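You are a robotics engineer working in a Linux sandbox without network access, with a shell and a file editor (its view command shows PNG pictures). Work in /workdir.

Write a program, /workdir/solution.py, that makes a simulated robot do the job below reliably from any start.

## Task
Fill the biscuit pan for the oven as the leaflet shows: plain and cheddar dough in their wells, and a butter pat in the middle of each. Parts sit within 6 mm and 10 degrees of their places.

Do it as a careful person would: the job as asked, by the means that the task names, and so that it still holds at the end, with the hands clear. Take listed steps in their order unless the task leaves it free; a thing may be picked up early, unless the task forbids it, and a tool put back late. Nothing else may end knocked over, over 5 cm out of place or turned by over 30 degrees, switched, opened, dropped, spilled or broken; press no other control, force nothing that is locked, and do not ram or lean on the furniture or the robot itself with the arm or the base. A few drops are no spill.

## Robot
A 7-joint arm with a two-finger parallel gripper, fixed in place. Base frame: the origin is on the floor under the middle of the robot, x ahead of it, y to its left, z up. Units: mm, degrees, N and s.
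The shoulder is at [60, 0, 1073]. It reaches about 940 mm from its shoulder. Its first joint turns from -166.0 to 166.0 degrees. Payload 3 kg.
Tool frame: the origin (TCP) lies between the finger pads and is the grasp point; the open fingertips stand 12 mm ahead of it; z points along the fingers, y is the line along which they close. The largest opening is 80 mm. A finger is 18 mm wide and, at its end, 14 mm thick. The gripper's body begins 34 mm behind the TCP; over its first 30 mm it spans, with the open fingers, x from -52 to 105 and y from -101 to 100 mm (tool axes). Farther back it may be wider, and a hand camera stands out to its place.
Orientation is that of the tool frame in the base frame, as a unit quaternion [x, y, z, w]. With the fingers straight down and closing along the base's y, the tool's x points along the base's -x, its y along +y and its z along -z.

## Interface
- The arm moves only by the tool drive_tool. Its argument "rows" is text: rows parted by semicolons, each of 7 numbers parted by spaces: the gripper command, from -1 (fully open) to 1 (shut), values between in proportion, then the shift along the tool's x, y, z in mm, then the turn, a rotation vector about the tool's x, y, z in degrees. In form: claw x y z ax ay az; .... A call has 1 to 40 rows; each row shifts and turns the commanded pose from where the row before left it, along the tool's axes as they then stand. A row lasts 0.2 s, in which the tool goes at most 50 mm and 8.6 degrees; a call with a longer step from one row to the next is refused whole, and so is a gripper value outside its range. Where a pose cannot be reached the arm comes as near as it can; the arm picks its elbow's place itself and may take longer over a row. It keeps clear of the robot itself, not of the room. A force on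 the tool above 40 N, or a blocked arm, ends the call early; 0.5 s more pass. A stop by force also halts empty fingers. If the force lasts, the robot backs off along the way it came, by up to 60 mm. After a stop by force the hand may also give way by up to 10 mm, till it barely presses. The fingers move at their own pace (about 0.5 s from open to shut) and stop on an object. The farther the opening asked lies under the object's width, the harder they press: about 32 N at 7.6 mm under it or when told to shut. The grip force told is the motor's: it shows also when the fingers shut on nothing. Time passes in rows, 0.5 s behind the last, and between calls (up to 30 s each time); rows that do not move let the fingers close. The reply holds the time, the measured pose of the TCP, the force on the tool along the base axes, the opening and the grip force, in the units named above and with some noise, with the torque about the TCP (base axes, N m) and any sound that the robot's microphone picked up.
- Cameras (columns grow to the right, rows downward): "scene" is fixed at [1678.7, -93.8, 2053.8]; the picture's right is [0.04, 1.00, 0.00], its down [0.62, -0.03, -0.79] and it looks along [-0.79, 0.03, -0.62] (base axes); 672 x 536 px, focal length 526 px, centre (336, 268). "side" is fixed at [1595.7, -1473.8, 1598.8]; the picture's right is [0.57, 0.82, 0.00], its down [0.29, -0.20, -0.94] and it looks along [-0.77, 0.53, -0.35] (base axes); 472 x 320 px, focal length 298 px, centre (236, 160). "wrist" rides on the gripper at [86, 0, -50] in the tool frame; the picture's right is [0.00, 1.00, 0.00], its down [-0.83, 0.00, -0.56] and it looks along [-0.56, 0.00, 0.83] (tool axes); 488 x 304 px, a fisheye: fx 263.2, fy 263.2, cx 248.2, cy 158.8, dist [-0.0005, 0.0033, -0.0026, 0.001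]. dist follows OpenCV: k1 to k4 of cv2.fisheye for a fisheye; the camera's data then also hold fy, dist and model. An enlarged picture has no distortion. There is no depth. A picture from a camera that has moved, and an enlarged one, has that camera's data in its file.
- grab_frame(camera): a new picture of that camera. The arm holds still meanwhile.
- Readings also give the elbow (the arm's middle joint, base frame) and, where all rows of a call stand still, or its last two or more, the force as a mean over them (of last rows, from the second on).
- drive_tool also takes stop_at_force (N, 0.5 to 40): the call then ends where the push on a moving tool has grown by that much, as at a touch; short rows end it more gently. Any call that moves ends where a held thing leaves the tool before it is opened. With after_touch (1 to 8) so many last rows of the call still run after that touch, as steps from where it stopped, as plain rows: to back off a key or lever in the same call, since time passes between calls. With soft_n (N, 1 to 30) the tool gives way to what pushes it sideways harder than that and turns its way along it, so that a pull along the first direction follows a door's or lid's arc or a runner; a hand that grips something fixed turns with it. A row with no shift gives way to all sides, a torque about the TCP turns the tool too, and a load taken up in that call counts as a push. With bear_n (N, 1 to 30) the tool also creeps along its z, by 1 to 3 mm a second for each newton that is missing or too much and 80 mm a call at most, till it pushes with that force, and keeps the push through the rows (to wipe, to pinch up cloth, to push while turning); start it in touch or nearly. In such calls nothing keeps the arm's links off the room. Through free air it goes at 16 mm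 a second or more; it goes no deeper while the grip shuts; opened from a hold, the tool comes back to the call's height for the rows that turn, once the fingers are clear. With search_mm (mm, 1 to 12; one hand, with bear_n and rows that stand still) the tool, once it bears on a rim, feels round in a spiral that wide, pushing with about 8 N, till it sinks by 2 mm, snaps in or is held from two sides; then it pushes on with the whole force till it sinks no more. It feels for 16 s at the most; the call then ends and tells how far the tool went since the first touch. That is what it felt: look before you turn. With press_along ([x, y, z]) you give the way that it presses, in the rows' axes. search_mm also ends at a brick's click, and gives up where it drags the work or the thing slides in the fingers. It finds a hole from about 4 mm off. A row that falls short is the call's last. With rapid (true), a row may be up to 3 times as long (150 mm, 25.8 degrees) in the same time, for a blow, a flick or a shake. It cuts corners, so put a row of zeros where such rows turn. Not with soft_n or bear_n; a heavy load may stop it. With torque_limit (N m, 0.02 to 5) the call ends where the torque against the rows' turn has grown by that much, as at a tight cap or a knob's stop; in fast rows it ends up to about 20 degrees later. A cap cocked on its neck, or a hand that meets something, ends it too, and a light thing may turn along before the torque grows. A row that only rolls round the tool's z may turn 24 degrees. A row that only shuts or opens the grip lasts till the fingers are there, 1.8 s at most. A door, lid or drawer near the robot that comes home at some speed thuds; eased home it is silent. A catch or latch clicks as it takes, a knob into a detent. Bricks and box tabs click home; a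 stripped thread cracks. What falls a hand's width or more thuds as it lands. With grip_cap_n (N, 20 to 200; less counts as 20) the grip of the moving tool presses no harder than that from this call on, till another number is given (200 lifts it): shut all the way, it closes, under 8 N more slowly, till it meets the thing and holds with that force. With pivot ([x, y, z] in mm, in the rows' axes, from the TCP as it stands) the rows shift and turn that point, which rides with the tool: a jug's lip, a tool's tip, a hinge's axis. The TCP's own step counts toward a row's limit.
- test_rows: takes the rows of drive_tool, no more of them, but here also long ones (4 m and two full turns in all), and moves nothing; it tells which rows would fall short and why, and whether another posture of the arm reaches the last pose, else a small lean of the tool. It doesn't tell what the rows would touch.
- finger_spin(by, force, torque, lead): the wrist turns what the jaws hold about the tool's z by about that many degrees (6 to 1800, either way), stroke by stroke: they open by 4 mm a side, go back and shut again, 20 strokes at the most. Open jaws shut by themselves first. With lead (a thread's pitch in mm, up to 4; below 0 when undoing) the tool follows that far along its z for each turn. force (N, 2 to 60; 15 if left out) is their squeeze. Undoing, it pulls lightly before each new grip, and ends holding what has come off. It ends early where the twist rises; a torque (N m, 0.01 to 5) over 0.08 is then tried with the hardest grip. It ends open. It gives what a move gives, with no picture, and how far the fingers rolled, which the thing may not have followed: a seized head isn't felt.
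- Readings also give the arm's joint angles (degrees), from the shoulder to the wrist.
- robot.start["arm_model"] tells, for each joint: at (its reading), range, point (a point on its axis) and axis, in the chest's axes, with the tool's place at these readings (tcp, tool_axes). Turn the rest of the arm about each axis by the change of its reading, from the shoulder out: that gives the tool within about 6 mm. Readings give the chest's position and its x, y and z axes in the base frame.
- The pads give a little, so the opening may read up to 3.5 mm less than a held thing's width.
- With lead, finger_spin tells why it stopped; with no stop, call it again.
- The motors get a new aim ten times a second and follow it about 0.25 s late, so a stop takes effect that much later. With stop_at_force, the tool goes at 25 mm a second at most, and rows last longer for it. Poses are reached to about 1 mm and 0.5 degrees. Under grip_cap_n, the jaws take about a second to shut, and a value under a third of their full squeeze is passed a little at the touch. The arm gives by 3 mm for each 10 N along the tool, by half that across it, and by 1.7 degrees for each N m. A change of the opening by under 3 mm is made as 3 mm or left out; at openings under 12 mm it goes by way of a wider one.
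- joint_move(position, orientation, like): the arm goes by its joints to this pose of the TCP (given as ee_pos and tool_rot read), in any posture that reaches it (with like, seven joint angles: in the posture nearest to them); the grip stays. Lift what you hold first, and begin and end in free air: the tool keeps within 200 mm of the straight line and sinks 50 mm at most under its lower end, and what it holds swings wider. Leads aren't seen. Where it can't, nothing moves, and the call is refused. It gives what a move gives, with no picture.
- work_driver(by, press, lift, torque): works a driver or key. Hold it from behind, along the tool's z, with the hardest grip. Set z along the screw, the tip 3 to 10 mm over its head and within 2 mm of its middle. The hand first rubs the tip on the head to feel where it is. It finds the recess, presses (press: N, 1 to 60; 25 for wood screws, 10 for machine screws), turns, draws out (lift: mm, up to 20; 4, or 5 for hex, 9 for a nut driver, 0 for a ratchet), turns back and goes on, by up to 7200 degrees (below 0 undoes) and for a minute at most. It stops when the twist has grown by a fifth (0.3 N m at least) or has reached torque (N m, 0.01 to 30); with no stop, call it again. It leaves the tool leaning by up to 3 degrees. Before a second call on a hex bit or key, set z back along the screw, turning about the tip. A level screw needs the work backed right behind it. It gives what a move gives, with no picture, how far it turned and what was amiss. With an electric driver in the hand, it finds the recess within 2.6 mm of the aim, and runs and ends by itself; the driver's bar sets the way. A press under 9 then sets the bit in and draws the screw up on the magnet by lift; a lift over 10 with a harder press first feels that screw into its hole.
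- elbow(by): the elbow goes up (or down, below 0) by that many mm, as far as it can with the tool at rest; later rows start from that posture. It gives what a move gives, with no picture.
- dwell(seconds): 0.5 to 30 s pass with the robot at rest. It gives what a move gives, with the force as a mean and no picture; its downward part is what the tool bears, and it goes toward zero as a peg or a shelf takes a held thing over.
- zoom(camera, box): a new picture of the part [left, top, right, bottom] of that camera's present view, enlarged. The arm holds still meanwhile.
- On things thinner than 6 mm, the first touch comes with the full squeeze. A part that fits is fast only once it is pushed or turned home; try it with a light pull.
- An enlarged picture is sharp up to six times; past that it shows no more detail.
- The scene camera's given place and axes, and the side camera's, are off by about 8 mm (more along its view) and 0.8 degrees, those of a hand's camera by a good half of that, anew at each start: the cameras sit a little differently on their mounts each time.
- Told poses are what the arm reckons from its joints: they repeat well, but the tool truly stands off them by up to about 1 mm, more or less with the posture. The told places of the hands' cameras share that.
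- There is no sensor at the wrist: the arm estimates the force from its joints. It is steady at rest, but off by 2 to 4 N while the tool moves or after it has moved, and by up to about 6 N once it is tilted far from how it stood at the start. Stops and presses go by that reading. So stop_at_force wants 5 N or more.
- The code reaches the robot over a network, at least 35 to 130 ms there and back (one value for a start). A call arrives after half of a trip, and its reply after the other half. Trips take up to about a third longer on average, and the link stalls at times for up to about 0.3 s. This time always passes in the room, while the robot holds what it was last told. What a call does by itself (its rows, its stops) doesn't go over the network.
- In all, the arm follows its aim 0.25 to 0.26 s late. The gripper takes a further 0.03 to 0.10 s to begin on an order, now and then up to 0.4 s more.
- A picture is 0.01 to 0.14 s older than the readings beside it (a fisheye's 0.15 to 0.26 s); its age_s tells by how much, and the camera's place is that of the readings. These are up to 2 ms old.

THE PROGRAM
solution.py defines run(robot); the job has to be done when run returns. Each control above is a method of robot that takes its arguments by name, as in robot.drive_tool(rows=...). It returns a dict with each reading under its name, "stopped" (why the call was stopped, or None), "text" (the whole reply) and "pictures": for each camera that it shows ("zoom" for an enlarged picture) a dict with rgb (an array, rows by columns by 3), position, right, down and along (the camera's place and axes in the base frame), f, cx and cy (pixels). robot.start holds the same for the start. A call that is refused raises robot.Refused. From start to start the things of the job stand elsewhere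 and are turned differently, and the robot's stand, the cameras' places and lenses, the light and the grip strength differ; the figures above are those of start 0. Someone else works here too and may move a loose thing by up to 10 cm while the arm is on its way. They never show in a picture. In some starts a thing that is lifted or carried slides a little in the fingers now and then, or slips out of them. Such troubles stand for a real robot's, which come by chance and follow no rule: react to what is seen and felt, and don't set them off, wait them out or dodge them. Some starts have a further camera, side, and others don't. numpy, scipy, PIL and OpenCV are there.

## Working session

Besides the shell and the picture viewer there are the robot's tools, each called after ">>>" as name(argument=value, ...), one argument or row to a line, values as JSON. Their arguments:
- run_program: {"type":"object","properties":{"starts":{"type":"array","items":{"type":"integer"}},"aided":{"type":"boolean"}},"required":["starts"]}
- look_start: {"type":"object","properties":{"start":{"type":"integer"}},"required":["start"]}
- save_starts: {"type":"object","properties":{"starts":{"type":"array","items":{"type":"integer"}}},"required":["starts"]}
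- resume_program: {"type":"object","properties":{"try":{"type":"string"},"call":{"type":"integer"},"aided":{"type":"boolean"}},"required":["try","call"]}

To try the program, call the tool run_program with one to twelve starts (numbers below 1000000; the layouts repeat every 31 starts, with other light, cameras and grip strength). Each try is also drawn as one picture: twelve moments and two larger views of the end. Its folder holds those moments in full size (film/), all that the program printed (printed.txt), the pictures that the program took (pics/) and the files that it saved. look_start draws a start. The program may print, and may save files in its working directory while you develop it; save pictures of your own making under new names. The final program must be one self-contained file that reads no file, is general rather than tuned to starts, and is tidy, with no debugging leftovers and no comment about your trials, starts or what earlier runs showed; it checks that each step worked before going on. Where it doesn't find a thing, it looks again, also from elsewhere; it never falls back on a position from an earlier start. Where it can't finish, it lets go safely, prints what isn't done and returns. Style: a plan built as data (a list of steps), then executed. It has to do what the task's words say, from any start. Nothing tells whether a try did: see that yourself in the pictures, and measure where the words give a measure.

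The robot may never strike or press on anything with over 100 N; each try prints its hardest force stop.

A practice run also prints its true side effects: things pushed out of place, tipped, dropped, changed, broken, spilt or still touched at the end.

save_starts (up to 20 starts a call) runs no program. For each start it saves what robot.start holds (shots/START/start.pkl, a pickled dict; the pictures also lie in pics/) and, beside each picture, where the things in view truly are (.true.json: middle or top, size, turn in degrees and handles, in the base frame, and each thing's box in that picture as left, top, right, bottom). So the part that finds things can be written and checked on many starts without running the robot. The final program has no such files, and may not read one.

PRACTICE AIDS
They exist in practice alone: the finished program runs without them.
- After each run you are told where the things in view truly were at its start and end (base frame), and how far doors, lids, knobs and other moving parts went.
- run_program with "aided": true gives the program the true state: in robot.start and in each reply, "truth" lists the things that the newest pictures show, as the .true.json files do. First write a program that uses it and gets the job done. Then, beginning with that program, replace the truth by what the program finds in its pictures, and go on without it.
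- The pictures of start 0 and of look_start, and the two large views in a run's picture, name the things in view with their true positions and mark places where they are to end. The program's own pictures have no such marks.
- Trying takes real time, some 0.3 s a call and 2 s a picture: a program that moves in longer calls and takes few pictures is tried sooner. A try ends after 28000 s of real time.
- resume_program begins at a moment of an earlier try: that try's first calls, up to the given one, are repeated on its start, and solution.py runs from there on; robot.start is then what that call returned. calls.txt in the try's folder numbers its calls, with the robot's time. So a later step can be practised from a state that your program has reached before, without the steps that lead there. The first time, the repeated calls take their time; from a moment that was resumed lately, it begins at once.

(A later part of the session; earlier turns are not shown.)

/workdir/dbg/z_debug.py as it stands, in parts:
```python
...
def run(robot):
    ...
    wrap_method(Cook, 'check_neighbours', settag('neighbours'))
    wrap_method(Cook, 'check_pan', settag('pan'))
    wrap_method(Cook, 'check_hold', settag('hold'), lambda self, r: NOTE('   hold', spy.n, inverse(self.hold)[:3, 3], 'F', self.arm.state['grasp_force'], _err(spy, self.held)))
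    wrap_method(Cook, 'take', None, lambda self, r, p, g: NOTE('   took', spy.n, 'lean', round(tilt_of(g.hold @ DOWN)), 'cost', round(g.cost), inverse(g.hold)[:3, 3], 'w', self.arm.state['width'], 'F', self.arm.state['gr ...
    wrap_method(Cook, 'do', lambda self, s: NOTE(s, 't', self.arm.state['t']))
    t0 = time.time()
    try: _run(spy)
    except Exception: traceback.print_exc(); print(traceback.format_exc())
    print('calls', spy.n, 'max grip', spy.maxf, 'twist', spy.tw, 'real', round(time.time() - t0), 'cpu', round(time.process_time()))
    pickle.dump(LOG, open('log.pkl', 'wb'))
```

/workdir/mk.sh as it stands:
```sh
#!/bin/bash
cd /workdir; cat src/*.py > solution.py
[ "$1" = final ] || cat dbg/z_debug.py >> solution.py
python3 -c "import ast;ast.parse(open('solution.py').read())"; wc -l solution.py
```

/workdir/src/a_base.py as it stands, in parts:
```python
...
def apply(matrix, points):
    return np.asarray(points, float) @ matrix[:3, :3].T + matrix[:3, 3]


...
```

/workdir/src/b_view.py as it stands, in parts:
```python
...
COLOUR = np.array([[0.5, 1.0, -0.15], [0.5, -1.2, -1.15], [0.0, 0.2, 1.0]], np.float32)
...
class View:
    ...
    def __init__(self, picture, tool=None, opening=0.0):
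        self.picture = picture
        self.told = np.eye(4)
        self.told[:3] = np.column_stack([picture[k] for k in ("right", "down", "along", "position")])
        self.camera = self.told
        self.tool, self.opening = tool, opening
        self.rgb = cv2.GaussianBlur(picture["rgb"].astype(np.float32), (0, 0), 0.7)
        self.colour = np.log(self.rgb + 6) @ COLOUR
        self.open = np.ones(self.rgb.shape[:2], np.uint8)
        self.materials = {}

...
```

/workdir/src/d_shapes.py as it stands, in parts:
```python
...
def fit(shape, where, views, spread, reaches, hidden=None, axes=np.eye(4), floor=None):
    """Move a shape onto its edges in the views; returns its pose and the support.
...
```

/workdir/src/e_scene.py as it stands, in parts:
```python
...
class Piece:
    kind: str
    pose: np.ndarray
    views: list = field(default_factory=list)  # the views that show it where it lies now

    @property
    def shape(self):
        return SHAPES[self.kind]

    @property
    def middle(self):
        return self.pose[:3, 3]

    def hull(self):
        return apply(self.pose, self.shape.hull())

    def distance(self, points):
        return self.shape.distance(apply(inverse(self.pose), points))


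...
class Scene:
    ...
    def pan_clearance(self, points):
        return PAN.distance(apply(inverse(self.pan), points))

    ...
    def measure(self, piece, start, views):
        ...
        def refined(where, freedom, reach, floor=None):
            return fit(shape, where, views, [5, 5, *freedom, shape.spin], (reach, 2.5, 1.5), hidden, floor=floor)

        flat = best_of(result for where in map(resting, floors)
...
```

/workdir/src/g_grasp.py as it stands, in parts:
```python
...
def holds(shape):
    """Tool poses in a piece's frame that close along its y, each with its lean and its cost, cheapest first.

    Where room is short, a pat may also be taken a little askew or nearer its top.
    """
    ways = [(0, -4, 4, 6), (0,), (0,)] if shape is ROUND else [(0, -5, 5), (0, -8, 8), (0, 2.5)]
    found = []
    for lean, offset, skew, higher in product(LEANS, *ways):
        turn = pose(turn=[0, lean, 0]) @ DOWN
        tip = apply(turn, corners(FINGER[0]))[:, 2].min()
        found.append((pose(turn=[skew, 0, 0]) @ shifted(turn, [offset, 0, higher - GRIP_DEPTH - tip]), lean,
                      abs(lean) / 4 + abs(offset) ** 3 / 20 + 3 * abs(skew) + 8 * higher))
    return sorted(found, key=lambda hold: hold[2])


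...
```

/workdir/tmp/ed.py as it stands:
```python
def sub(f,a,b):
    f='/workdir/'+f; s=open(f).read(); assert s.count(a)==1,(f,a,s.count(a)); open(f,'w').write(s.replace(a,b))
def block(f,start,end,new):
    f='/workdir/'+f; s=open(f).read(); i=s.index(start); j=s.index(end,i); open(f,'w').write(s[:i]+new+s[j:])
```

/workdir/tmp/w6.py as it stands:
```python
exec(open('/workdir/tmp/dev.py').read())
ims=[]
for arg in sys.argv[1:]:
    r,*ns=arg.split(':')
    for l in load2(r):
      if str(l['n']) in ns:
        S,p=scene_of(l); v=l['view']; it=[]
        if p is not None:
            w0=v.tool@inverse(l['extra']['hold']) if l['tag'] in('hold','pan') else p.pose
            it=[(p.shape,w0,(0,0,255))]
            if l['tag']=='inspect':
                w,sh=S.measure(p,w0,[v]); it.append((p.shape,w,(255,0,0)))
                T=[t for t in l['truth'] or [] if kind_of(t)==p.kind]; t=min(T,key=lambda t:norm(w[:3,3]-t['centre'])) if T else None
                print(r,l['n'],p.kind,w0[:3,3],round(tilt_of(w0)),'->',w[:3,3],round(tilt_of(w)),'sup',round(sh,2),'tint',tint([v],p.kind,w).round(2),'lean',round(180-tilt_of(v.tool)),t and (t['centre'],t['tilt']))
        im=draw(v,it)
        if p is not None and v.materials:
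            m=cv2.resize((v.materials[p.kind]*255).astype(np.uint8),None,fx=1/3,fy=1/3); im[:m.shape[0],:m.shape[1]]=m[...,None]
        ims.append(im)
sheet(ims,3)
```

View /workdir/tmp/a.png

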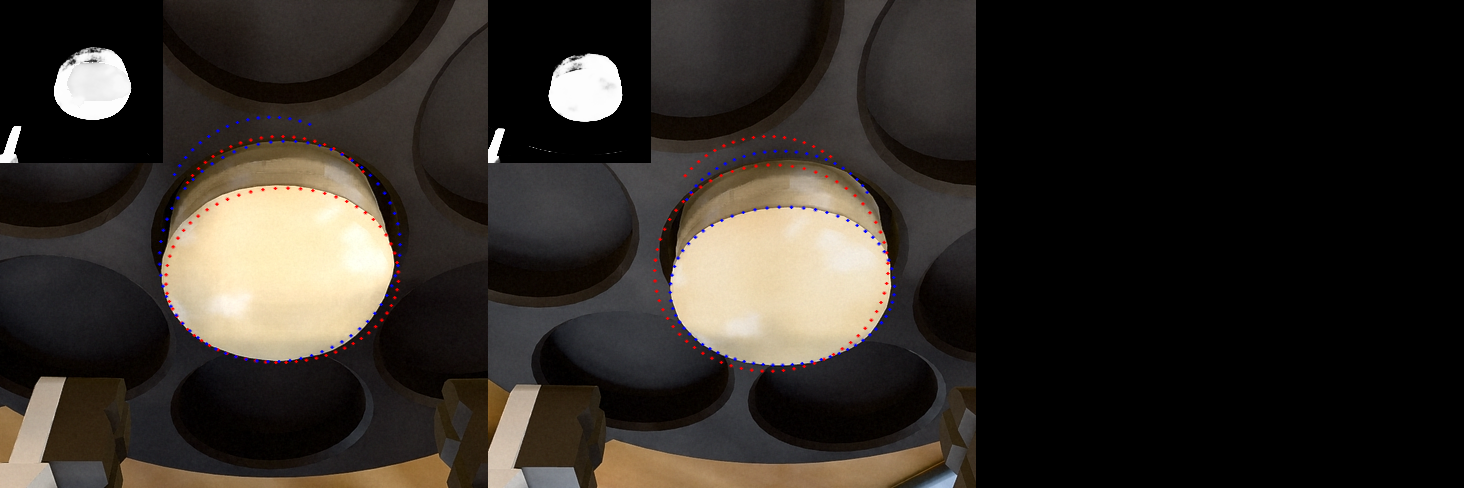

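```bash
cd /workdir && python3 - <<'EOF'
import sys; sys.path.insert(0,'tmp')
from ed import *
sub('src/e_scene.py','''            return fit(shape, where, views, [5, 5, *freedom, shape.spin], (reach, 2.5, 1.5), hidden, floor=floor)
''','''            where, share = fit(shape, where, views, [5, 5, *freedom, shape.spin], (reach, 2.5, 1.5), hidden,
                               floor=floor)
            sunk = shape.rounding - self.pan_clearance(apply(where, shape.hull(shape.rounding))).min()
            return where, share - 0.06 * max(sunk - 1.5, 0)  # nothing lies inside the iron
''')
sub('src/g_grasp.py','[(0, -4, 4, 6), (0,), (0,)]','[(0, -4, 4, 6), (0,), (0, 4)]')
sub('src/g_grasp.py','Where room is short, a pat may also be taken a little askew or nearer its top.','Where room is short, a piece may be taken nearer its top, and a pat a little askew.')
sub('src/b_view.py','''        self.colour = np.log(self.rgb + 6) @ COLOUR
''','')
sub('src/b_view.py','''    @property
    def eye(self):''','''    @property
    def colour(self):
        return np.log(self.rgb + 6) @ COLOUR

    @property
    def eye(self):''')
sub('dbg/z_debug.py',"'cpu', round(time.process_time()))","'cpu', round(time.process_time()), 'MB', __import__('resource').getrusage(0).ru_maxrss // 1000)")
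EOF
OMP_NUM_THREADS=1 python3 tmp/w6.py 030_start170:75:78; cat tmp/y5.py
```

```text
030_start170 75 plain [526.34 327.13 759.  ] 0 -> [527.59 327.52 759.  ] 0 sup 0.88 tint 0.98 lean 0 ([526.0, 328.0, 759.0], 0)
030_start170 78 plain [532.63 325.36 760.57] 16 -> [527.19 327.25 759.  ] 0 sup 0.95 tint 0.98 lean 3 ([526.0, 328.0, 759.0], 0)
exec(open('/workdir/tmp/y1.py').read().split('def one')[0])
def one(r):
    out=[]; st={k:[] for k in SHAPES}; neg=[]; t0=time.process_time(); n=0
    for l in load2(r):
        if l['tag']!='inspect': continue
        S,p=scene_of(l); v=l['view']; n+=1
        w,sh=S.measure(p,p.pose,[v]); ti=float(tint([v],p.kind,w))
        T=[t for t in l['truth'] or [] if kind_of(t)==p.kind]
        if not T: continue
        t=min(T,key=lambda t:norm(w[:3,3]-t['centre'])); e=w[:3,3]-t['centre']
        st[p.kind].append((sh,ti,norm(e[:2])))
        if norm(e)>3 or abs(tilt_of(w)-t['tilt'])>5 or sh<0.6: out.append(f"   {l['n']} {p.kind} e{e.round(1)} tilt {tilt_of(w):.0f}/{t['tilt']} sc {sh:.2f} tint {ti:.2f}")
    return f"{r} {(time.process_time()-t0)/n:.2f}s "+' '.join(f"{k}: sc {np.min(a,0)[0]:.2f}/{np.median(a,0)[0]:.2f} tint {np.min(a,0)[1]:.2f}" for k,a in st.items() if a)+'\n'+'\n'.join(out)
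F=[f.split('/')[-2] for a in sys.argv[1:] for f in sorted(glob.glob(f'/workdir/runs/{a}*/log.pkl'))]
with Pool(2) as P:
    for r in P.imap(one,F): print(r,flush=True)
```

```bash
cd /workdir && OMP_NUM_THREADS=1 timeout 560 python3 tmp/y5.py 030_ | grep -v '^$'; ./mk.sh
```

```text
030_start162 0.26s plain: sc 0.97/1.00 tint 0.98 cheddar: sc 0.92/0.99 tint 0.68 butter: sc 1.00/1.00 tint 0.91
030_start164 0.26s plain: sc 0.94/0.97 tint 0.99 cheddar: sc 0.97/0.98 tint 0.75 butter: sc 1.00/1.00 tint 0.69
030_start166 0.30s plain: sc 0.88/0.99 tint 0.86 cheddar: sc 0.95/1.00 tint 0.36 butter: sc 1.00/1.00 tint 0.58
030_start167 0.25s plain: sc 0.88/1.00 tint 0.98 cheddar: sc 0.93/0.98 tint 0.83 butter: sc 1.00/1.00 tint 0.99
030_start169 0.25s plain: sc 0.93/0.99 tint 0.99 cheddar: sc 0.94/0.98 tint 0.79 butter: sc 1.00/1.00 tint 0.98
030_start170 0.26s plain: sc 0.88/0.97 tint 0.93 cheddar: sc 0.90/0.98 tint 0.68 butter: sc 0.97/1.00 tint 0.79
030_start171 0.26s plain: sc 0.82/0.96 tint 0.94 cheddar: sc 0.94/0.98 tint 0.68 butter: sc 0.97/1.00 tint 0.82
030_start172 0.26s plain: sc 0.91/0.99 tint 0.97 cheddar: sc 0.94/0.98 tint 0.83 butter: sc 1.00/1.00 tint 0.98
030_start173 0.25s plain: sc 0.95/0.99 tint 0.97 cheddar: sc 0.93/0.99 tint 0.73 butter: sc 1.00/1.00 tint 0.97
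030_start174 0.24s plain: sc 0.88/1.00 tint 0.99 cheddar: sc 0.95/0.96 tint 0.80 butter: sc 1.00/1.00 tint 0.95
030_start175 0.27s plain: sc 0.96/0.99 tint 0.95 cheddar: sc 0.28/0.98 tint 0.23 butter: sc 1.00/1.00 tint 0.99
   239 cheddar e[-23.7 -50.3  -0.5] tilt 0/0 sc 0.28 tint 0.23
1460 solution.py
```

>>> run_program(
  starts=[197,194,176,177,178,179,180,181,183,184],
  aided=true,
)

```text
start 197: the program ran to its end; ended at 828 s after 617 calls; force stops 0; side effects: none; picture: runs/033_start197/film.png
truly, at the start (base frame, mm): cast iron biscuit pan middle [520.0, 354.0, 748.0], turned 0.0 degrees; plain dough round middle [693.0, 216.0, 762.0], turned -179.0 degrees; butter pat middle [348.0, 367.0, 753.0], turned 164.0 degrees; plain dough round middle [775.0, 344.0, 762.0], turned -129.0 degrees; butter pat middle [303.0, 404.0, 753.0], turned 0.0 degrees; cheddar dough round middle [781.0, 192.0, 762.0], turned -114.0 degrees; butter pat middle [359.0, 430.0, 753.0], turned -2.0 degrees; plain dough round middle [774.0, 429.0, 762.0], turned -29.0 degrees; butter pat middle [303.0, 458.0, 753.0], turned 1.0 degrees; cheddar dough round middle [692.0, 301.0, 762.0], turned 21.0 degrees; butter pat middle [360.0, 484.0, 753.0], turned -3.0 degrees; plain dough round middle [690.0, 386.0, 762.0], turned 71.0 degrees; butter pat middle [317.0, 528.0, 753.0], turned 53.0 degrees; cheddar dough round middle [766.0, 527.0, 759.0], turned 159.0 degrees; butter pat middle [395.0, 553.0, 750.0], turned 12.0 degrees
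truly, at the end (base frame, mm): cast iron biscuit pan middle [520.0, 354.0, 748.0], turned 0.0 degrees; plain dough round middle [461.0, 344.0, 759.0], turned -180.0 degrees; butter pat middle [520.0, 310.0, 779.0], turned 180.0 degrees; plain dough round middle [520.0, 242.0, 759.0], turned -149.0 degrees; butter pat middle [520.0, 377.0, 779.0], turned 0.0 degrees; cheddar dough round middle [461.0, 276.0, 759.0], turned 6.0 degrees; butter pat middle [462.0, 276.0, 779.0], turned 0.0 degrees; plain dough round middle [578.0, 345.0, 759.0], turned -39.0 degrees; butter pat middle [462.0, 344.0, 779.0], turned 0.0 degrees; cheddar dough round middle [520.0, 377.0, 759.0], turned -90.0 degrees; butter pat middle [578.0, 276.0, 779.0], turned 0.0 degrees; plain dough round middle [519.0, 310.0, 759.0], turned 71.0 degrees; butter pat middle [519.0, 243.0, 779.0], turned 90.0 degrees; cheddar dough round middle [579.0, 276.0, 759.0], turned -92.0 degrees; butter pat middle [579.0, 346.0, 779.0], turned 1.0 degrees; pastry board middle [733.0, 344.0, 744.0], turned 1.0 degrees
cheddar for well 5: the arm ends 4 mm and 0 degrees off its goal
The pan is filled.
calls 617 max grip 5.0 twist 43.9 real 829 cpu 114 MB 496

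start 194: the program ran to its end; ended at 827 s after 660 calls; force stops 0; side effects: none; picture: runs/033_start194/film.png
truly, at the start (base frame, mm): cast iron biscuit pan middle [420.0, 354.0, 748.0], turned 0.0 degrees; plain dough round middle [587.0, 287.0, 762.0], turned -38.0 degrees; butter pat middle [247.0, 295.0, 746.0], turned -49.0 degrees; plain dough round middle [680.0, 341.0, 762.0], turned -131.0 degrees; butter pat middle [212.0, 410.0, 753.0], turned 6.0 degrees; cheddar dough round middle [683.0, 199.0, 762.0], turned -100.0 degrees; butter pat middle [265.0, 442.0, 753.0], turned 4.0 degrees; plain dough round middle [457.0, 141.0, 754.0], turned 143.0 degrees; butter pat middle [207.0, 464.0, 753.0], turned 8.0 degrees; cheddar dough round middle [595.0, 525.0, 759.0], turned 155.0 degrees; butter pat middle [274.0, 490.0, 753.0], turned 100.0 degrees; plain dough round middle [597.0, 384.0, 762.0], turned 69.0 degrees; butter pat middle [201.0, 517.0, 753.0], turned 9.0 degrees; cheddar dough round middle [684.0, 441.0, 762.0], turned -50.0 degrees; butter pat middle [254.0, 550.0, 753.0], turned 2.0 degrees; butter slab middle [235.0, 466.0, 743.0], turned 6.0 degrees
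truly, at the end (base frame, mm): cast iron biscuit pan middle [420.0, 354.0, 748.0], turned 0.0 degrees; plain dough round middle [361.0, 342.0, 759.0], turned -38.0 degrees; butter pat middle [420.0, 309.0, 779.0], turned -90.0 degrees; plain dough round middle [419.0, 241.0, 759.0], turned 149.0 degrees; butter pat middle [420.0, 377.0, 779.0], turned 0.0 degrees; cheddar dough round middle [477.0, 276.0, 759.0], turned 40.0 degrees; butter pat middle [419.0, 242.0, 779.0], turned 0.0 degrees; plain dough round middle [478.0, 345.0, 759.0], turned 133.0 degrees; butter pat middle [360.0, 342.0, 779.0], turned 0.0 degrees; cheddar dough round middle [419.0, 377.0, 759.0], turned 164.0 degrees; butter pat middle [477.0, 276.0, 779.0], turned 90.0 degrees; plain dough round middle [420.0, 309.0, 759.0], turned 69.0 degrees; butter pat middle [361.0, 276.0, 779.0], turned 0.0 degrees; cheddar dough round middle [362.0, 277.0, 759.0], turned -70.0 degrees; butter pat middle [478.0, 344.0, 779.0], turned 0.0 degrees; pastry board middle [638.0, 342.0, 744.0], turned -1.0 degrees
plain for well 4: there is no room to set the piece down
The pan is filled.
calls 660 max grip 4.0 twist 53.8 real 845 cpu 111 MB 503

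start 176: the program ran to its end; ended at 792 s after 639 calls; force stops 0; side effects: none; picture: runs/033_start176/film.png
truly, at the start (base frame, mm): cast iron biscuit pan middle [370.0, 455.0, 748.0], turned 0.0 degrees; plain dough round middle [522.0, 354.0, 762.0], turned -177.0 degrees; butter pat middle [218.0, 419.0, 746.0], turned 167.0 degrees; plain dough round middle [622.0, 434.0, 762.0], turned -130.0 degrees; butter pat middle [167.0, 511.0, 753.0], turned 1.0 degrees; cheddar dough round middle [445.0, 242.0, 754.0], turned 150.0 degrees; butter pat middle [223.0, 538.0, 753.0], turned -1.0 degrees; plain dough round middle [540.0, 256.0, 760.0], turned -87.0 degrees; butter pat middle [167.0, 565.0, 753.0], turned 2.0 degrees; cheddar dough round middle [637.0, 349.0, 762.0], turned -172.0 degrees; butter pat middle [223.0, 592.0, 753.0], turned -3.0 degrees; plain dough round middle [538.0, 477.0, 762.0], turned 70.0 degrees; butter pat middle [133.0, 613.0, 751.0], turned -143.0 degrees; cheddar dough round middle [626.0, 619.0, 759.0], turned -92.0 degrees; butter pat middle [193.0, 636.0, 753.0], turned 47.0 degrees; pastry board middle [580.0, 435.0, 744.0], turned 0.0 degrees
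truly, at the end (base frame, mm): cast iron biscuit pan middle [370.0, 455.0, 748.0], turned 0.0 degrees; plain dough round middle [369.0, 410.0, 759.0], turned -176.0 degrees; butter pat middle [371.0, 410.0, 779.0], turned 180.0 degrees; plain dough round middle [370.0, 342.0, 759.0], turned -160.0 degrees; butter pat middle [370.0, 478.0, 779.0], turned 0.0 degrees; cheddar dough round middle [369.0, 478.0, 759.0], turned 146.0 degrees; butter pat middle [311.0, 444.0, 779.0], turned 0.0 degrees; plain dough round middle [429.0, 444.0, 759.0], turned -126.0 degrees; butter pat middle [311.0, 376.0, 779.0], turned 0.0 degrees; cheddar dough round middle [311.0, 376.0, 759.0], turned -141.0 degrees; butter pat middle [371.0, 342.0, 779.0], turned 0.0 degrees; plain dough round middle [310.0, 444.0, 759.0], turned 72.0 degrees; butter pat middle [429.0, 444.0, 779.0], turned 180.0 degrees; cheddar dough round middle [429.0, 376.0, 759.0], turned 16.0 degrees; butter pat middle [428.0, 377.0, 779.0], turned 90.0 degrees; pastry board middle [580.0, 435.0, 744.0], turned 0.0 degrees
cheddar for well 3: stopped in row 7: the held thing left the tool; the commanded pose is now the measured one
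The pan is filled.
calls 639 max grip 4.0 twist 39.2 real 787 cpu 104 MB 497

start 177: the program ran to its end; ended at 917 s after 734 calls; force stops 0; side effects: none; picture: runs/033_start177/film.png
truly, at the start (base frame, mm): cast iron biscuit pan middle [557.0, -45.0, 748.0], turned -43.0 degrees; plain dough round middle [591.0, -371.0, 761.0], turned 179.0 degrees; butter pat middle [429.0, 69.0, 750.0], turned -76.0 degrees; plain dough round middle [710.0, -244.0, 762.0], turned -175.0 degrees; butter pat middle [444.0, 137.0, 753.0], turned -44.0 degrees; cheddar dough round middle [649.0, -304.0, 762.0], turned -125.0 degrees; butter pat middle [503.0, 117.0, 753.0], turned -46.0 degrees; plain dough round middle [770.0, -183.0, 762.0], turned -75.0 degrees; butter pat middle [496.0, 179.0, 753.0], turned -12.0 degrees; cheddar dough round middle [620.0, -214.0, 762.0], turned -25.0 degrees; butter pat middle [541.0, 155.0, 753.0], turned -48.0 degrees; plain dough round middle [860.0, -95.0, 754.0], turned -42.0 degrees; butter pat middle [511.0, 282.0, 746.0], turned 101.0 degrees; cheddar dough round middle [692.0, -135.0, 762.0], turned 39.0 degrees; butter pat middle [579.0, 193.0, 753.0], turned -49.0 degrees; pastry board middle [680.0, -214.0, 744.0], turned -45.0 degrees
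truly, at the end (base frame, mm): cast iron biscuit pan middle [557.0, -45.0, 748.0], turned -43.0 degrees; plain dough round middle [481.0, -128.0, 759.0], turned -175.0 degrees; butter pat middle [528.0, -78.0, 779.0], turned -42.0 degrees; plain dough round middle [526.0, -78.0, 759.0], turned -177.0 degrees; butter pat middle [506.0, -13.0, 779.0], turned -43.0 degrees; cheddar dough round middle [548.0, -143.0, 759.0], turned -127.0 degrees; butter pat middle [463.0, -63.0, 779.0], turned -43.0 degrees; plain dough round middle [506.0, -14.0, 759.0], turned -77.0 degrees; butter pat middle [482.0, -129.0, 779.0], turned -43.0 degrees; cheddar dough round middle [462.0, -63.0, 759.0], turned -77.0 degrees; butter pat middle [547.0, -144.0, 779.0], turned -43.0 degrees; plain dough round middle [595.0, -95.0, 759.0], turned -66.0 degrees; butter pat middle [594.0, -95.0, 779.0], turned 47.0 degrees; cheddar dough round middle [573.0, -27.0, 759.0], turned 48.0 degrees; butter pat middle [574.0, -28.0, 779.0], turned -43.0 degrees; pastry board middle [680.0, -214.0, 744.0], turned -45.0 degrees
butter for well 0: stopped in row 9: the force on the tool changed by as much as was asked; the commanded pose now lies on the row's line, as far along as the tool got
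butter for well 6: stopped in row 7: the force on the tool changed by as much as was asked; the commanded pose now lies on the row's line, as far along as the tool got
The pan is filled.
calls 734 max grip 3.0 twist 39.2 real 915 cpu 119 MB 524

start 178: the program ran to its end; ended at 709 s after 585 calls; force stops 0; side effects: none; picture: runs/033_start178/film.png
truly, at the start (base frame, mm): cast iron biscuit pan middle [470.0, 405.0, 748.0], turned 0.0 degrees; plain dough round middle [645.0, 194.0, 760.0], turned 130.0 degrees; butter pat middle [306.0, 368.0, 746.0], turned -173.0 degrees; plain dough round middle [638.0, 520.0, 762.0], turned -24.0 degrees; butter pat middle [274.0, 460.0, 753.0], turned 95.0 degrees; cheddar dough round middle [652.0, 316.0, 762.0], turned -99.0 degrees; butter pat middle [313.0, 479.0, 753.0], turned -3.0 degrees; plain dough round middle [734.0, 455.0, 762.0], turned -31.0 degrees; butter pat middle [258.0, 508.0, 753.0], turned 0.0 degrees; cheddar dough round middle [727.0, 204.0, 762.0], turned 177.0 degrees; butter pat middle [314.0, 533.0, 753.0], turned -4.0 degrees; plain dough round middle [650.0, 414.0, 762.0], turned 69.0 degrees; butter pat middle [259.0, 562.0, 753.0], turned 1.0 degrees; cheddar dough round middle [724.0, 545.0, 761.0], turned 175.0 degrees; butter pat middle [316.0, 587.0, 753.0], turned -6.0 degrees; butter slab middle [286.0, 507.0, 743.0], turned -2.0 degrees
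truly, at the end (base frame, mm): cast iron biscuit pan middle [470.0, 405.0, 748.0], turned 0.0 degrees; plain dough round middle [470.0, 293.0, 759.0], turned 128.0 degrees; butter pat middle [471.0, 361.0, 779.0], turned -180.0 degrees; plain dough round middle [411.0, 394.0, 759.0], turned -24.0 degrees; butter pat middle [411.0, 393.0, 779.0], turned 90.0 degrees; cheddar dough round middle [469.0, 428.0, 759.0], turned -179.0 degrees; butter pat middle [469.0, 428.0, 779.0], turned 0.0 degrees; plain dough round middle [529.0, 394.0, 759.0], turned -31.0 degrees; butter pat middle [411.0, 326.0, 779.0], turned 0.0 degrees; cheddar dough round middle [411.0, 327.0, 759.0], turned -63.0 degrees; butter pat middle [530.0, 325.0, 779.0], turned 0.0 degrees; plain dough round middle [469.0, 361.0, 759.0], turned 69.0 degrees; butter pat middle [470.0, 293.0, 779.0], turned 1.0 degrees; cheddar dough round middle [530.0, 326.0, 759.0], turned 96.0 degrees; butter pat middle [529.0, 394.0, 779.0], turned 0.0 degrees; pastry board middle [691.0, 371.0, 744.0], turned -1.0 degrees
The pan is filled.
calls 585 max grip 4.0 twist 39.1 real 741 cpu 87 MB 479

start 179: the program ran to its end; ended at 765 s after 616 calls; force stops 0; side effects: none; picture: runs/033_start179/film.png
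truly, at the start (base frame, mm): cast iron biscuit pan middle [470.0, 304.0, 748.0], turned 0.0 degrees; plain dough round middle [690.0, 120.0, 759.0], turned 133.0 degrees; butter pat middle [310.0, 307.0, 753.0], turned 71.0 degrees; plain dough round middle [727.0, 303.0, 762.0], turned -127.0 degrees; butter pat middle [261.0, 348.0, 753.0], turned 1.0 degrees; cheddar dough round middle [732.0, 218.0, 762.0], turned -77.0 degrees; butter pat middle [317.0, 375.0, 753.0], turned -1.0 degrees; plain dough round middle [735.0, 415.0, 762.0], turned -57.0 degrees; butter pat middle [261.0, 402.0, 753.0], turned 2.0 degrees; cheddar dough round middle [646.0, 256.0, 762.0], turned 23.0 degrees; butter pat middle [317.0, 429.0, 753.0], turned -3.0 degrees; plain dough round middle [516.0, 105.0, 754.0], turned -61.0 degrees; butter pat middle [232.0, 448.0, 752.0], turned 105.0 degrees; cheddar dough round middle [639.0, 485.0, 759.0], turned 43.0 degrees; butter pat middle [330.0, 492.0, 753.0], turned 139.0 degrees; pastry board middle [685.0, 301.0, 744.0], turned 3.0 degrees
truly, at the end (base frame, mm): cast iron biscuit pan middle [470.0, 304.0, 748.0], turned 0.0 degrees; plain dough round middle [412.0, 295.0, 759.0], turned 131.0 degrees; butter pat middle [529.0, 294.0, 779.0], turned 90.0 degrees; plain dough round middle [470.0, 260.0, 759.0], turned -127.0 degrees; butter pat middle [411.0, 295.0, 779.0], turned 0.0 degrees; cheddar dough round middle [411.0, 226.0, 759.0], turned -137.0 degrees; butter pat middle [411.0, 227.0, 779.0], turned 0.0 degrees; plain dough round middle [531.0, 295.0, 759.0], turned -47.0 degrees; butter pat middle [470.0, 192.0, 779.0], turned 0.0 degrees; cheddar dough round middle [470.0, 328.0, 759.0], turned -57.0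 degrees; butter pat middle [529.0, 226.0, 779.0], turned 0.0 degrees; plain dough round middle [470.0, 191.0, 759.0], turned -59.0 degrees; butter pat middle [471.0, 260.0, 779.0], turned 90.0 degrees; cheddar dough round middle [529.0, 225.0, 759.0], turned 104.0 degrees; butter pat middle [470.0, 328.0, 779.0], turned 90.0 degrees; pastry board middle [685.0, 301.0, 744.0], turned 3.0 degrees
butter for well 0: stopped in row 6: the held thing left the tool; the commanded pose is now the measured one
The pan is filled.
calls 616 max grip 4.8 twist 35.5 real 786 cpu 99 MB 500

start 180: the program ran to its end; ended at 674 s after 547 calls; force stops 0; side effects: none; picture: runs/033_start180/film.png
truly, at the start (base frame, mm): cast iron biscuit pan middle [379.0, 470.0, 748.0], turned -2.0 degrees; plain dough round middle [492.0, 259.0, 759.0], turned -157.0 degrees; butter pat middle [234.0, 417.0, 746.0], turned 73.0 degrees; plain dough round middle [624.0, 429.0, 762.0], turned -130.0 degrees; butter pat middle [158.0, 505.0, 753.0], turned -2.0 degrees; cheddar dough round middle [643.0, 289.0, 762.0], turned 176.0 degrees; butter pat middle [205.0, 541.0, 753.0], turned -77.0 degrees; plain dough round middle [624.0, 514.0, 762.0], turned -30.0 degrees; butter pat middle [161.0, 559.0, 753.0], turned -1.0 degrees; cheddar dough round middle [540.0, 387.0, 762.0], turned 20.0 degrees; butter pat middle [218.0, 583.0, 753.0], turned -6.0 degrees; plain dough round middle [540.0, 472.0, 762.0], turned 70.0 degrees; butter pat middle [164.0, 613.0, 753.0], turned 0.0 degrees; cheddar dough round middle [586.0, 608.0, 760.0], turned 77.0 degrees; butter pat middle [221.0, 637.0, 753.0], turned -7.0 degrees; butter slab middle [189.0, 558.0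, 743.0], turned -3.0 degrees
truly, at the end (base frame, mm): cast iron biscuit pan middle [379.0, 470.0, 748.0], turned -2.0 degrees; plain dough round middle [439.0, 458.0, 759.0], turned -177.0 degrees; butter pat middle [379.0, 424.0, 779.0], turned 88.0 degrees; plain dough round middle [320.0, 462.0, 759.0], turned -133.0 degrees; butter pat middle [381.0, 492.0, 779.0], turned -1.0 degrees; cheddar dough round middle [318.0, 392.0, 759.0], turned -106.0 degrees; butter pat middle [438.0, 457.0, 779.0], turned -92.0 degrees; plain dough round middle [376.0, 358.0, 759.0], turned -52.0 degrees; butter pat middle [320.0, 461.0, 779.0], turned -2.0 degrees; cheddar dough round middle [381.0, 492.0, 759.0], turned 29.0 degrees; butter pat middle [436.0, 391.0, 779.0], turned -2.0 degrees; plain dough round middle [378.0, 424.0, 759.0], turned 68.0 degrees; butter pat middle [318.0, 392.0, 779.0], turned -1.0 degrees; cheddar dough round middle [436.0, 389.0, 759.0], turned 167.0 degrees; butter pat middle [377.0, 358.0, 779.0], turned -2.0 degrees; pastry board middle [582.0, 430.0, 744.0], turned 0.0 degrees
The pan is filled.
calls 547 max grip 4.1 twist 33.3 real 685 cpu 82 MB 460

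start 181: the program ran to its end; ended at 886 s after 733 calls; force stops 0; side effects: none; picture: runs/033_start181/film.png
truly, at the start (base frame, mm): cast iron biscuit pan middle [420.0, 405.0, 748.0], turned 0.0 degrees; plain dough round middle [558.0, 202.0, 760.0], turned 89.0 degrees; butter pat middle [253.0, 371.0, 746.0], turned -35.0 degrees; plain dough round middle [674.0, 380.0, 762.0], turned -130.0 degrees; butter pat middle [217.0, 461.0, 753.0], turned 1.0 degrees; cheddar dough round middle [674.0, 294.0, 762.0], turned -80.0 degrees; butter pat middle [264.0, 499.0, 753.0], turned 107.0 degrees; plain dough round middle [682.0, 205.0, 760.0], turned -96.0 degrees; butter pat middle [217.0, 515.0, 753.0], turned 2.0 degrees; cheddar dough round middle [585.0, 363.0, 762.0], turned 44.0 degrees; butter pat middle [273.0, 542.0, 753.0], turned -3.0 degrees; plain dough round middle [568.0, 601.0, 754.0], turned 179.0 degrees; butter pat middle [160.0, 492.0, 746.0], turned 173.0 degrees; cheddar dough round middle [664.0, 566.0, 759.0], turned 44.0 degrees; butter pat middle [273.0, 596.0, 753.0], turned -4.0 degrees; pastry board middle [632.0, 380.0, 744.0], turned 0.0 degrees
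truly, at the end (base frame, mm): cast iron biscuit pan middle [420.0, 405.0, 748.0], turned 0.0 degrees; plain dough round middle [361.0, 395.0, 759.0], turned 98.0 degrees; butter pat middle [421.0, 360.0, 779.0], turned 0.0 degrees; plain dough round middle [421.0, 361.0, 759.0], turned -131.0 degrees; butter pat middle [361.0, 394.0, 779.0], turned 0.0 degrees; cheddar dough round middle [362.0, 327.0, 759.0], turned 40.0 degrees; butter pat middle [421.0, 294.0, 779.0], turned 90.0 degrees; plain dough round middle [479.0, 394.0, 759.0], turned -98.0 degrees; butter pat middle [361.0, 327.0, 779.0], turned 0.0 degrees; cheddar dough round middle [421.0, 428.0, 759.0], turned 64.0 degrees; butter pat middle [479.0, 395.0, 779.0], turned 0.0 degrees; plain dough round middle [420.0, 293.0, 759.0], turned 179.0 degrees; butter pat middle [421.0, 428.0, 779.0], turned -180.0 degrees; cheddar dough round middle [479.0, 326.0, 759.0], turned 42.0 degrees; butter pat middle [479.0, 326.0, 779.0], turned 0.0 degrees; pastry board middle [632.0, 380.0, 744.0], turned 0.0 degrees
cheddar for well 5: the piece has slipped out
The pan is filled.
calls 733 max grip 3.4 twist 31.8 real 874 cpu 104 MB 499

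start 183: the program ran to its end; ended at 714 s after 570 calls; force stops 0; side effects: none; picture: runs/033_start183/film.png
truly, at the start (base frame, mm): cast iron biscuit pan middle [470.0, 354.0, 748.0], turned 0.0 degrees; plain dough round middle [630.0, 206.0, 762.0], turned 178.0 degrees; butter pat middle [324.0, 287.0, 746.0], turned -96.0 degrees; plain dough round middle [719.0, 330.0, 762.0], turned -132.0 degrees; butter pat middle [267.0, 411.0, 753.0], turned 1.0 degrees; cheddar dough round middle [714.0, 175.0, 762.0], turned 52.0 degrees; butter pat middle [323.0, 438.0, 753.0], turned -1.0 degrees; plain dough round middle [723.0, 415.0, 762.0], turned -32.0 degrees; butter pat middle [267.0, 465.0, 753.0], turned 2.0 degrees; cheddar dough round middle [634.0, 291.0, 762.0], turned 18.0 degrees; butter pat middle [323.0, 492.0, 753.0], turned -3.0 degrees; plain dough round middle [637.0, 376.0, 762.0], turned 68.0 degrees; butter pat middle [267.0, 519.0, 753.0], turned 3.0 degrees; cheddar dough round middle [640.0, 461.0, 762.0], turned 118.0 degrees; butter pat middle [339.0, 556.0, 753.0], turned 129.0 degrees; butter slab middle [295.0, 465.0, 743.0], turned 0.0 degrees
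truly, at the end (base frame, mm): cast iron biscuit pan middle [470.0, 354.0, 748.0], turned 0.0 degrees; plain dough round middle [410.0, 344.0, 759.0], turned 178.0 degrees; butter pat middle [471.0, 310.0, 779.0], turned -90.0 degrees; plain dough round middle [529.0, 345.0, 759.0], turned -112.0 degrees; butter pat middle [470.0, 378.0, 779.0], turned 0.0 degrees; cheddar dough round middle [530.0, 276.0, 759.0], turned -168.0 degrees; butter pat middle [412.0, 276.0, 779.0], turned 0.0 degrees; plain dough round middle [470.0, 242.0, 759.0], turned -43.0 degrees; butter pat middle [412.0, 344.0, 779.0], turned 0.0 degrees; cheddar dough round middle [470.0, 379.0, 759.0], turned -53.0 degrees; butter pat middle [470.0, 242.0, 779.0], turned 0.0 degrees; plain dough round middle [469.0, 311.0, 759.0], turned 68.0 degrees; butter pat middle [530.0, 277.0, 779.0], turned 0.0 degrees; cheddar dough round middle [411.0, 276.0, 759.0], turned -122.0 degrees; butter pat middle [529.0, 345.0, 779.0], turned 90.0 degrees; pastry board middle [677.0, 333.0, 744.0], turned -2.0 degrees
The pan is filled.
calls 570 max grip 4.1 twist 38.0 real 704 cpu 85 MB 459

start 184: the program ran to its end; ended at 725 s after 579 calls; force stops 0; side effects: none; picture: runs/033_start184/film.png
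truly, at the start (base frame, mm): cast iron biscuit pan middle [529.0, 340.0, 748.0], turned 1.0 degrees; plain dough round middle [561.0, 141.0, 754.0], turned 83.0 degrees; butter pat middle [385.0, 258.0, 746.0], turned -174.0 degrees; plain dough round middle [774.0, 279.0, 762.0], turned -130.0 degrees; butter pat middle [290.0, 301.0, 751.0], turned -43.0 degrees; cheddar dough round middle [733.0, 128.0, 762.0], turned 130.0 degrees; butter pat middle [362.0, 390.0, 753.0], turned 2.0 degrees; plain dough round middle [774.0, 364.0, 762.0], turned -30.0 degrees; butter pat middle [305.0, 413.0, 753.0], turned 6.0 degrees; cheddar dough round middle [651.0, 100.0, 759.0], turned 100.0 degrees; butter pat middle [359.0, 444.0, 753.0], turned 1.0 degrees; plain dough round middle [690.0, 322.0, 762.0], turned 70.0 degrees; butter pat middle [285.0, 458.0, 753.0], turned -138.0 degrees; cheddar dough round middle [770.0, 491.0, 754.0], turned 170.0 degrees; butter pat middle [356.0, 497.0, 753.0], turned 0.0 degrees; butter slab middle [333.0, 415.0, 743.0], turned 4.0 degrees
truly, at the end (base frame, mm): cast iron biscuit pan middle [529.0, 340.0, 748.0], turned 1.0 degrees; plain dough round middle [529.0, 228.0, 759.0], turned 84.0 degrees; butter pat middle [529.0, 296.0, 779.0], turned -179.0 degrees; plain dough round middle [470.0, 329.0, 759.0], turned -129.0 degrees; butter pat middle [528.0, 364.0, 779.0], turned -89.0 degrees; cheddar dough round middle [528.0, 364.0, 759.0], turned 151.0 degrees; butter pat middle [471.0, 261.0, 779.0], turned 1.0 degrees; plain dough round middle [588.0, 331.0, 759.0], turned -49.0 degrees; butter pat middle [589.0, 263.0, 779.0], turned 1.0 degrees; cheddar dough round middle [471.0, 261.0, 759.0], turned 44.0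 degrees; butter pat middle [470.0, 328.0, 779.0], turned 1.0 degrees; plain dough round middle [529.0, 296.0, 759.0], turned 71.0 degrees; butter pat middle [587.0, 331.0, 779.0], turned -178.0 degrees; cheddar dough round middle [588.0, 263.0, 759.0], turned 112.0 degrees; butter pat middle [530.0, 229.0, 779.0], turned 1.0 degrees; pastry board middle [732.0, 280.0, 744.0], turned 0.0 degrees
The pan is filled.
calls 579 max grip 4.4 twist 35.8 real 727 cpu 87 MB 489
```

```bash
cd /workdir && for r in 177 194 197 176 179 181; do echo == $r; grep -v elbow runs/033_start$r/notes.txt | grep -B5 -A5 -E '^\*\* (plain|cheddar|butter)' | cut -c1-150; done
```

```text
== 177
   inspect 332 True [ 547.  -142.4  759. ] err [-1.   0.6 -0. ] tilt 0/0
butter for well 0 t 407.9
   inspect 335 True [510.7 282.3 746.5] err [-0.3  0.3  0.5] tilt 0/0 yaw 0.3
   inspect 340 True [510.6 282.4 746.5] err [-0.4  0.4  0.5] tilt 0/0 yaw 0.5
       342 drive_tool stopped in row 9: the force on the tool changed by as much as was asked; the commanded pose now lies on the row's line, as far a
** butter for well 0: stopped in row 9: the force on the tool changed by as much as was asked; the commanded pose now lies on the row's line, as far a
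** survey 368 pan [526.8 -77.9] 47.4 n 14 leaflet [280.1  -5.1]
   inspect 371 True [428.   69.6 750.2] err [-1.   0.6  0.2] tilt 15/14 yaw -1.8
   inspect 376 True [428.   69.9 750.2] err [-1.   0.9  0.2] tilt 15/14 yaw -1.5
   took 401 lean 12 cost 16 [-2.4  0.  11.4] w 23.6 F 2.4
   hold 403 [-0.7  0.4 10.1] F 1.9 err [-0.8 -0.7  1.7] tilt 3/1 yaw -0.2
--
   inspect 623 True [ 547.3 -143.2  779.5] err [0.3 0.8 0.5] tilt 0/0 yaw -0.1
butter for well 6 t 765.0
   inspect 626 True [510.6 282.5 746.5] err [-0.4  0.5  0.5] tilt 0/0 yaw 0.4
   inspect 631 True [510.4 282.6 746.5] err [-0.6  0.6  0.5] tilt 0/0 yaw 0.5
       633 drive_tool stopped in row 7: the force on the tool changed by as much as was asked; the commanded pose now lies on the row's line, as far a
** butter for well 6: stopped in row 7: the force on the tool changed by as much as was asked; the commanded pose now lies on the row's line, as far a
** survey 660 pan [526.9 -77.9] 47.5 n 14 leaflet [279.7  -5.2]
   inspect 663 True [510.4 282.6 746.5] err [-0.6  0.6  0.5] tilt 0/0 yaw 0.5
   inspect 669 True [510.4 282.7 746.5] err [-0.6  0.7  0.5] tilt 0/0 yaw 0.5
   took 694 lean 22 cost 37 [-4.7 -0.  11.7] w 23.6 F 2.2
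   hold 697 [-4.7 -0.  11.7] F 2.3 err [0.1 1.6 0.5] tilt 0/0 yaw 0.4
== 194
plain for well 4 t 135.8
   inspect 101 True [679.7 340.2 761.5] err [-0.3 -0.8 -0.5] tilt 0/0
   inspect 106 True [679.8 340.1 761.5] err [-0.2 -0.9 -0.5] tilt 0/0
   took 122 lean 0 cost 9 [ 0. -0. 10.] w 53.7 F 3.2
   hold 124 [1.7 0.2 8.7] F 3.4 err [ 0.8 -0.1  0.7] tilt 1/0
** plain for well 4: there is no room to set the piece down
** survey 156 pan [419.6 309.6] 90.0 n 14 leaflet [304.3 -32.4]
   inspect 159 True [678.7 339.1 761.5] err [-0.3 -0.9 -0.5] tilt 0/0
   inspect 164 True [678.7 338.9 761.5] err [-0.3 -1.1 -0.5] tilt 0/0
   took 180 lean 0 cost 9 [ 0. -0. 10.] w 53.7 F 2.8
   hold 182 [1.8 0.5 9.6] F 3.2 err [-0.4  0.6 -0.7] tilt 2/1
== 197
   took 233 lean 0 cost 28 [ 4. -0. 10.] w 53.8 F 3.7
   hold 235 [ 4. -0. 10.] F 3.8 err [ 0.7 -1.3 -0.8] tilt 0/0
   hold 239 [ 4. -0. 10.] F 3.1 err [-0.1 -0.7 -1. ] tilt 0/1
   inspect 243 True [461.9 276.4 759. ] err [ 0.9  0.4 -0. ] tilt 0/0
cheddar for well 5 t 329.4
** cheddar for well 5: the arm ends 4 mm and 0 degrees off its goal
** survey 269 pan [520.3 309.5] 89.9 n 14 leaflet [280.4 -25.5]
   inspect 272 True [766.3 526.6 758.6] err [ 0.3 -0.4 -0.4] tilt 12/13
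   inspect 277 True [766.3 526.9 758.5] err [ 0.3 -0.1 -0.5] tilt 12/13
   took 296 lean 45 cost 121 [-6.4 -0.  12.1] w 53.4 F 3.7
   hold 298 [-6.4 -0.  12.1] F 3.9 err [ 0.9 -0.4  0.1] tilt 0/1
== 176
   inspect 193 True [369.2 477.8 759. ] err [ 0.2 -0.2  0. ] tilt 0/0
cheddar for well 3 t 255.6
   inspect 196 True [636.4 348.8 761.5] err [-0.6 -0.2 -0.5] tilt 0/0
   inspect 201 True [636.3 348.7 761.5] err [-0.7 -0.3 -0.5] tilt 0/0
       217 drive_tool stopped in row 7: the held thing left the tool; the commanded pose is now the measured one [29.4, 46.2, 2.3] -> [30.2, 40.1, 1.5
** cheddar for well 3: stopped in row 7: the held thing left the tool; the commanded pose is now the measured one
** survey 246 pan [369.8 410. ] 90.0 n 14 leaflet [311.  -32.8]
   inspect 250 True [635.9 347.  761.5] err [-0.1 -0.  -0.5] tilt 0/0
   inspect 255 True [635.7 347.  761.5] err [-0.3  0.  -0.5] tilt 0/0
   took 271 lean 0 cost 27 [ 4. -0. 10.] w 53.1 F 2.6
   hold 273 [ 4. -0. 10.] F 3.2 err [ 0.3 -0.1 -0.7] tilt 0/0
== 179
   inspect 281 True [232.1 448.1 751.8] err [ 0.1  0.1 -0.2] tilt 24/25 yaw 5.1
   inspect 286 True [232.  448.1 751.8] err [-0.   0.1 -0.2] tilt 24/25 yaw 5.1
       301 drive_tool stopped in row 1: the held thing left the tool; the commanded pose is now the measured one [65.3, 27.2, 4.2] -> [65.3, 27.2, 4.2
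   took 305 lean 20 cost 24 [ 4.3 -0.  11.7] w 23.4 F 3.5
       306 drive_tool stopped in row 6: the held thing left the tool; the commanded pose is now the measured one [62.7, 17.9, 7.6] -> [37.1, 16.7, 9.0
** butter for well 0: stopped in row 6: the held thing left the tool; the commanded pose is now the measured one
** survey 334 pan [470.2 260.3] 89.9 n 14 leaflet [299.8  51.3]
   inspect 338 True [377.5 383.4 746.5] err [0.5 0.4 0.5] tilt 0/180 yaw -1.1
   inspect 344 True [377.3 383.2 746.5] err [0.3 0.2 0.5] tilt 0/180 yaw -0.8
   took 363 lean 0 cost 7 [ 0. -0. 10.] w 23.4 F 3.2
   hold 365 [ 0. -0. 10.] F 3.6 err [0.  0.4 0. ] tilt 0/179 yaw -0.1
== 181
   hold 321 [ 4.3  0.  11.7] F 2.5 err [ 0.3 -0.  -1.1] tilt 0/0
   inspect 325 True [586.  362.2 761.5] err [ 1.   0.2 -0.5] tilt 0/0
   inspect 328 True [586.  361.9 761.5] err [ 1.  -0.1 -0.5] tilt 0/0
   inspect 333 True [586.  362.  761.5] err [ 1.   0.  -0.5] tilt 0/0
   took 358 lean 0 cost 26 [ 4. -0. 10.] w 52.6 F 0.0
** cheddar for well 5: the piece has slipped out
** survey 389 pan [420.4 360.3] 90.0 n 14 leaflet [293.5 -66.5]
   inspect 392 True [586.8 362.7 761.5] err [ 0.8 -0.3 -0.5] tilt 0/0
   inspect 397 True [586.9 362.6 761.5] err [ 0.9 -0.4 -0.5] tilt 0/0
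   took 419 lean 0 cost 21 [-4. -0. 10.] w 53.8 F 2.7
   hold 421 [-4. -0. 10.] F 2.4 err [ 0.2 -0.4 -0.8] tilt 0/0
```

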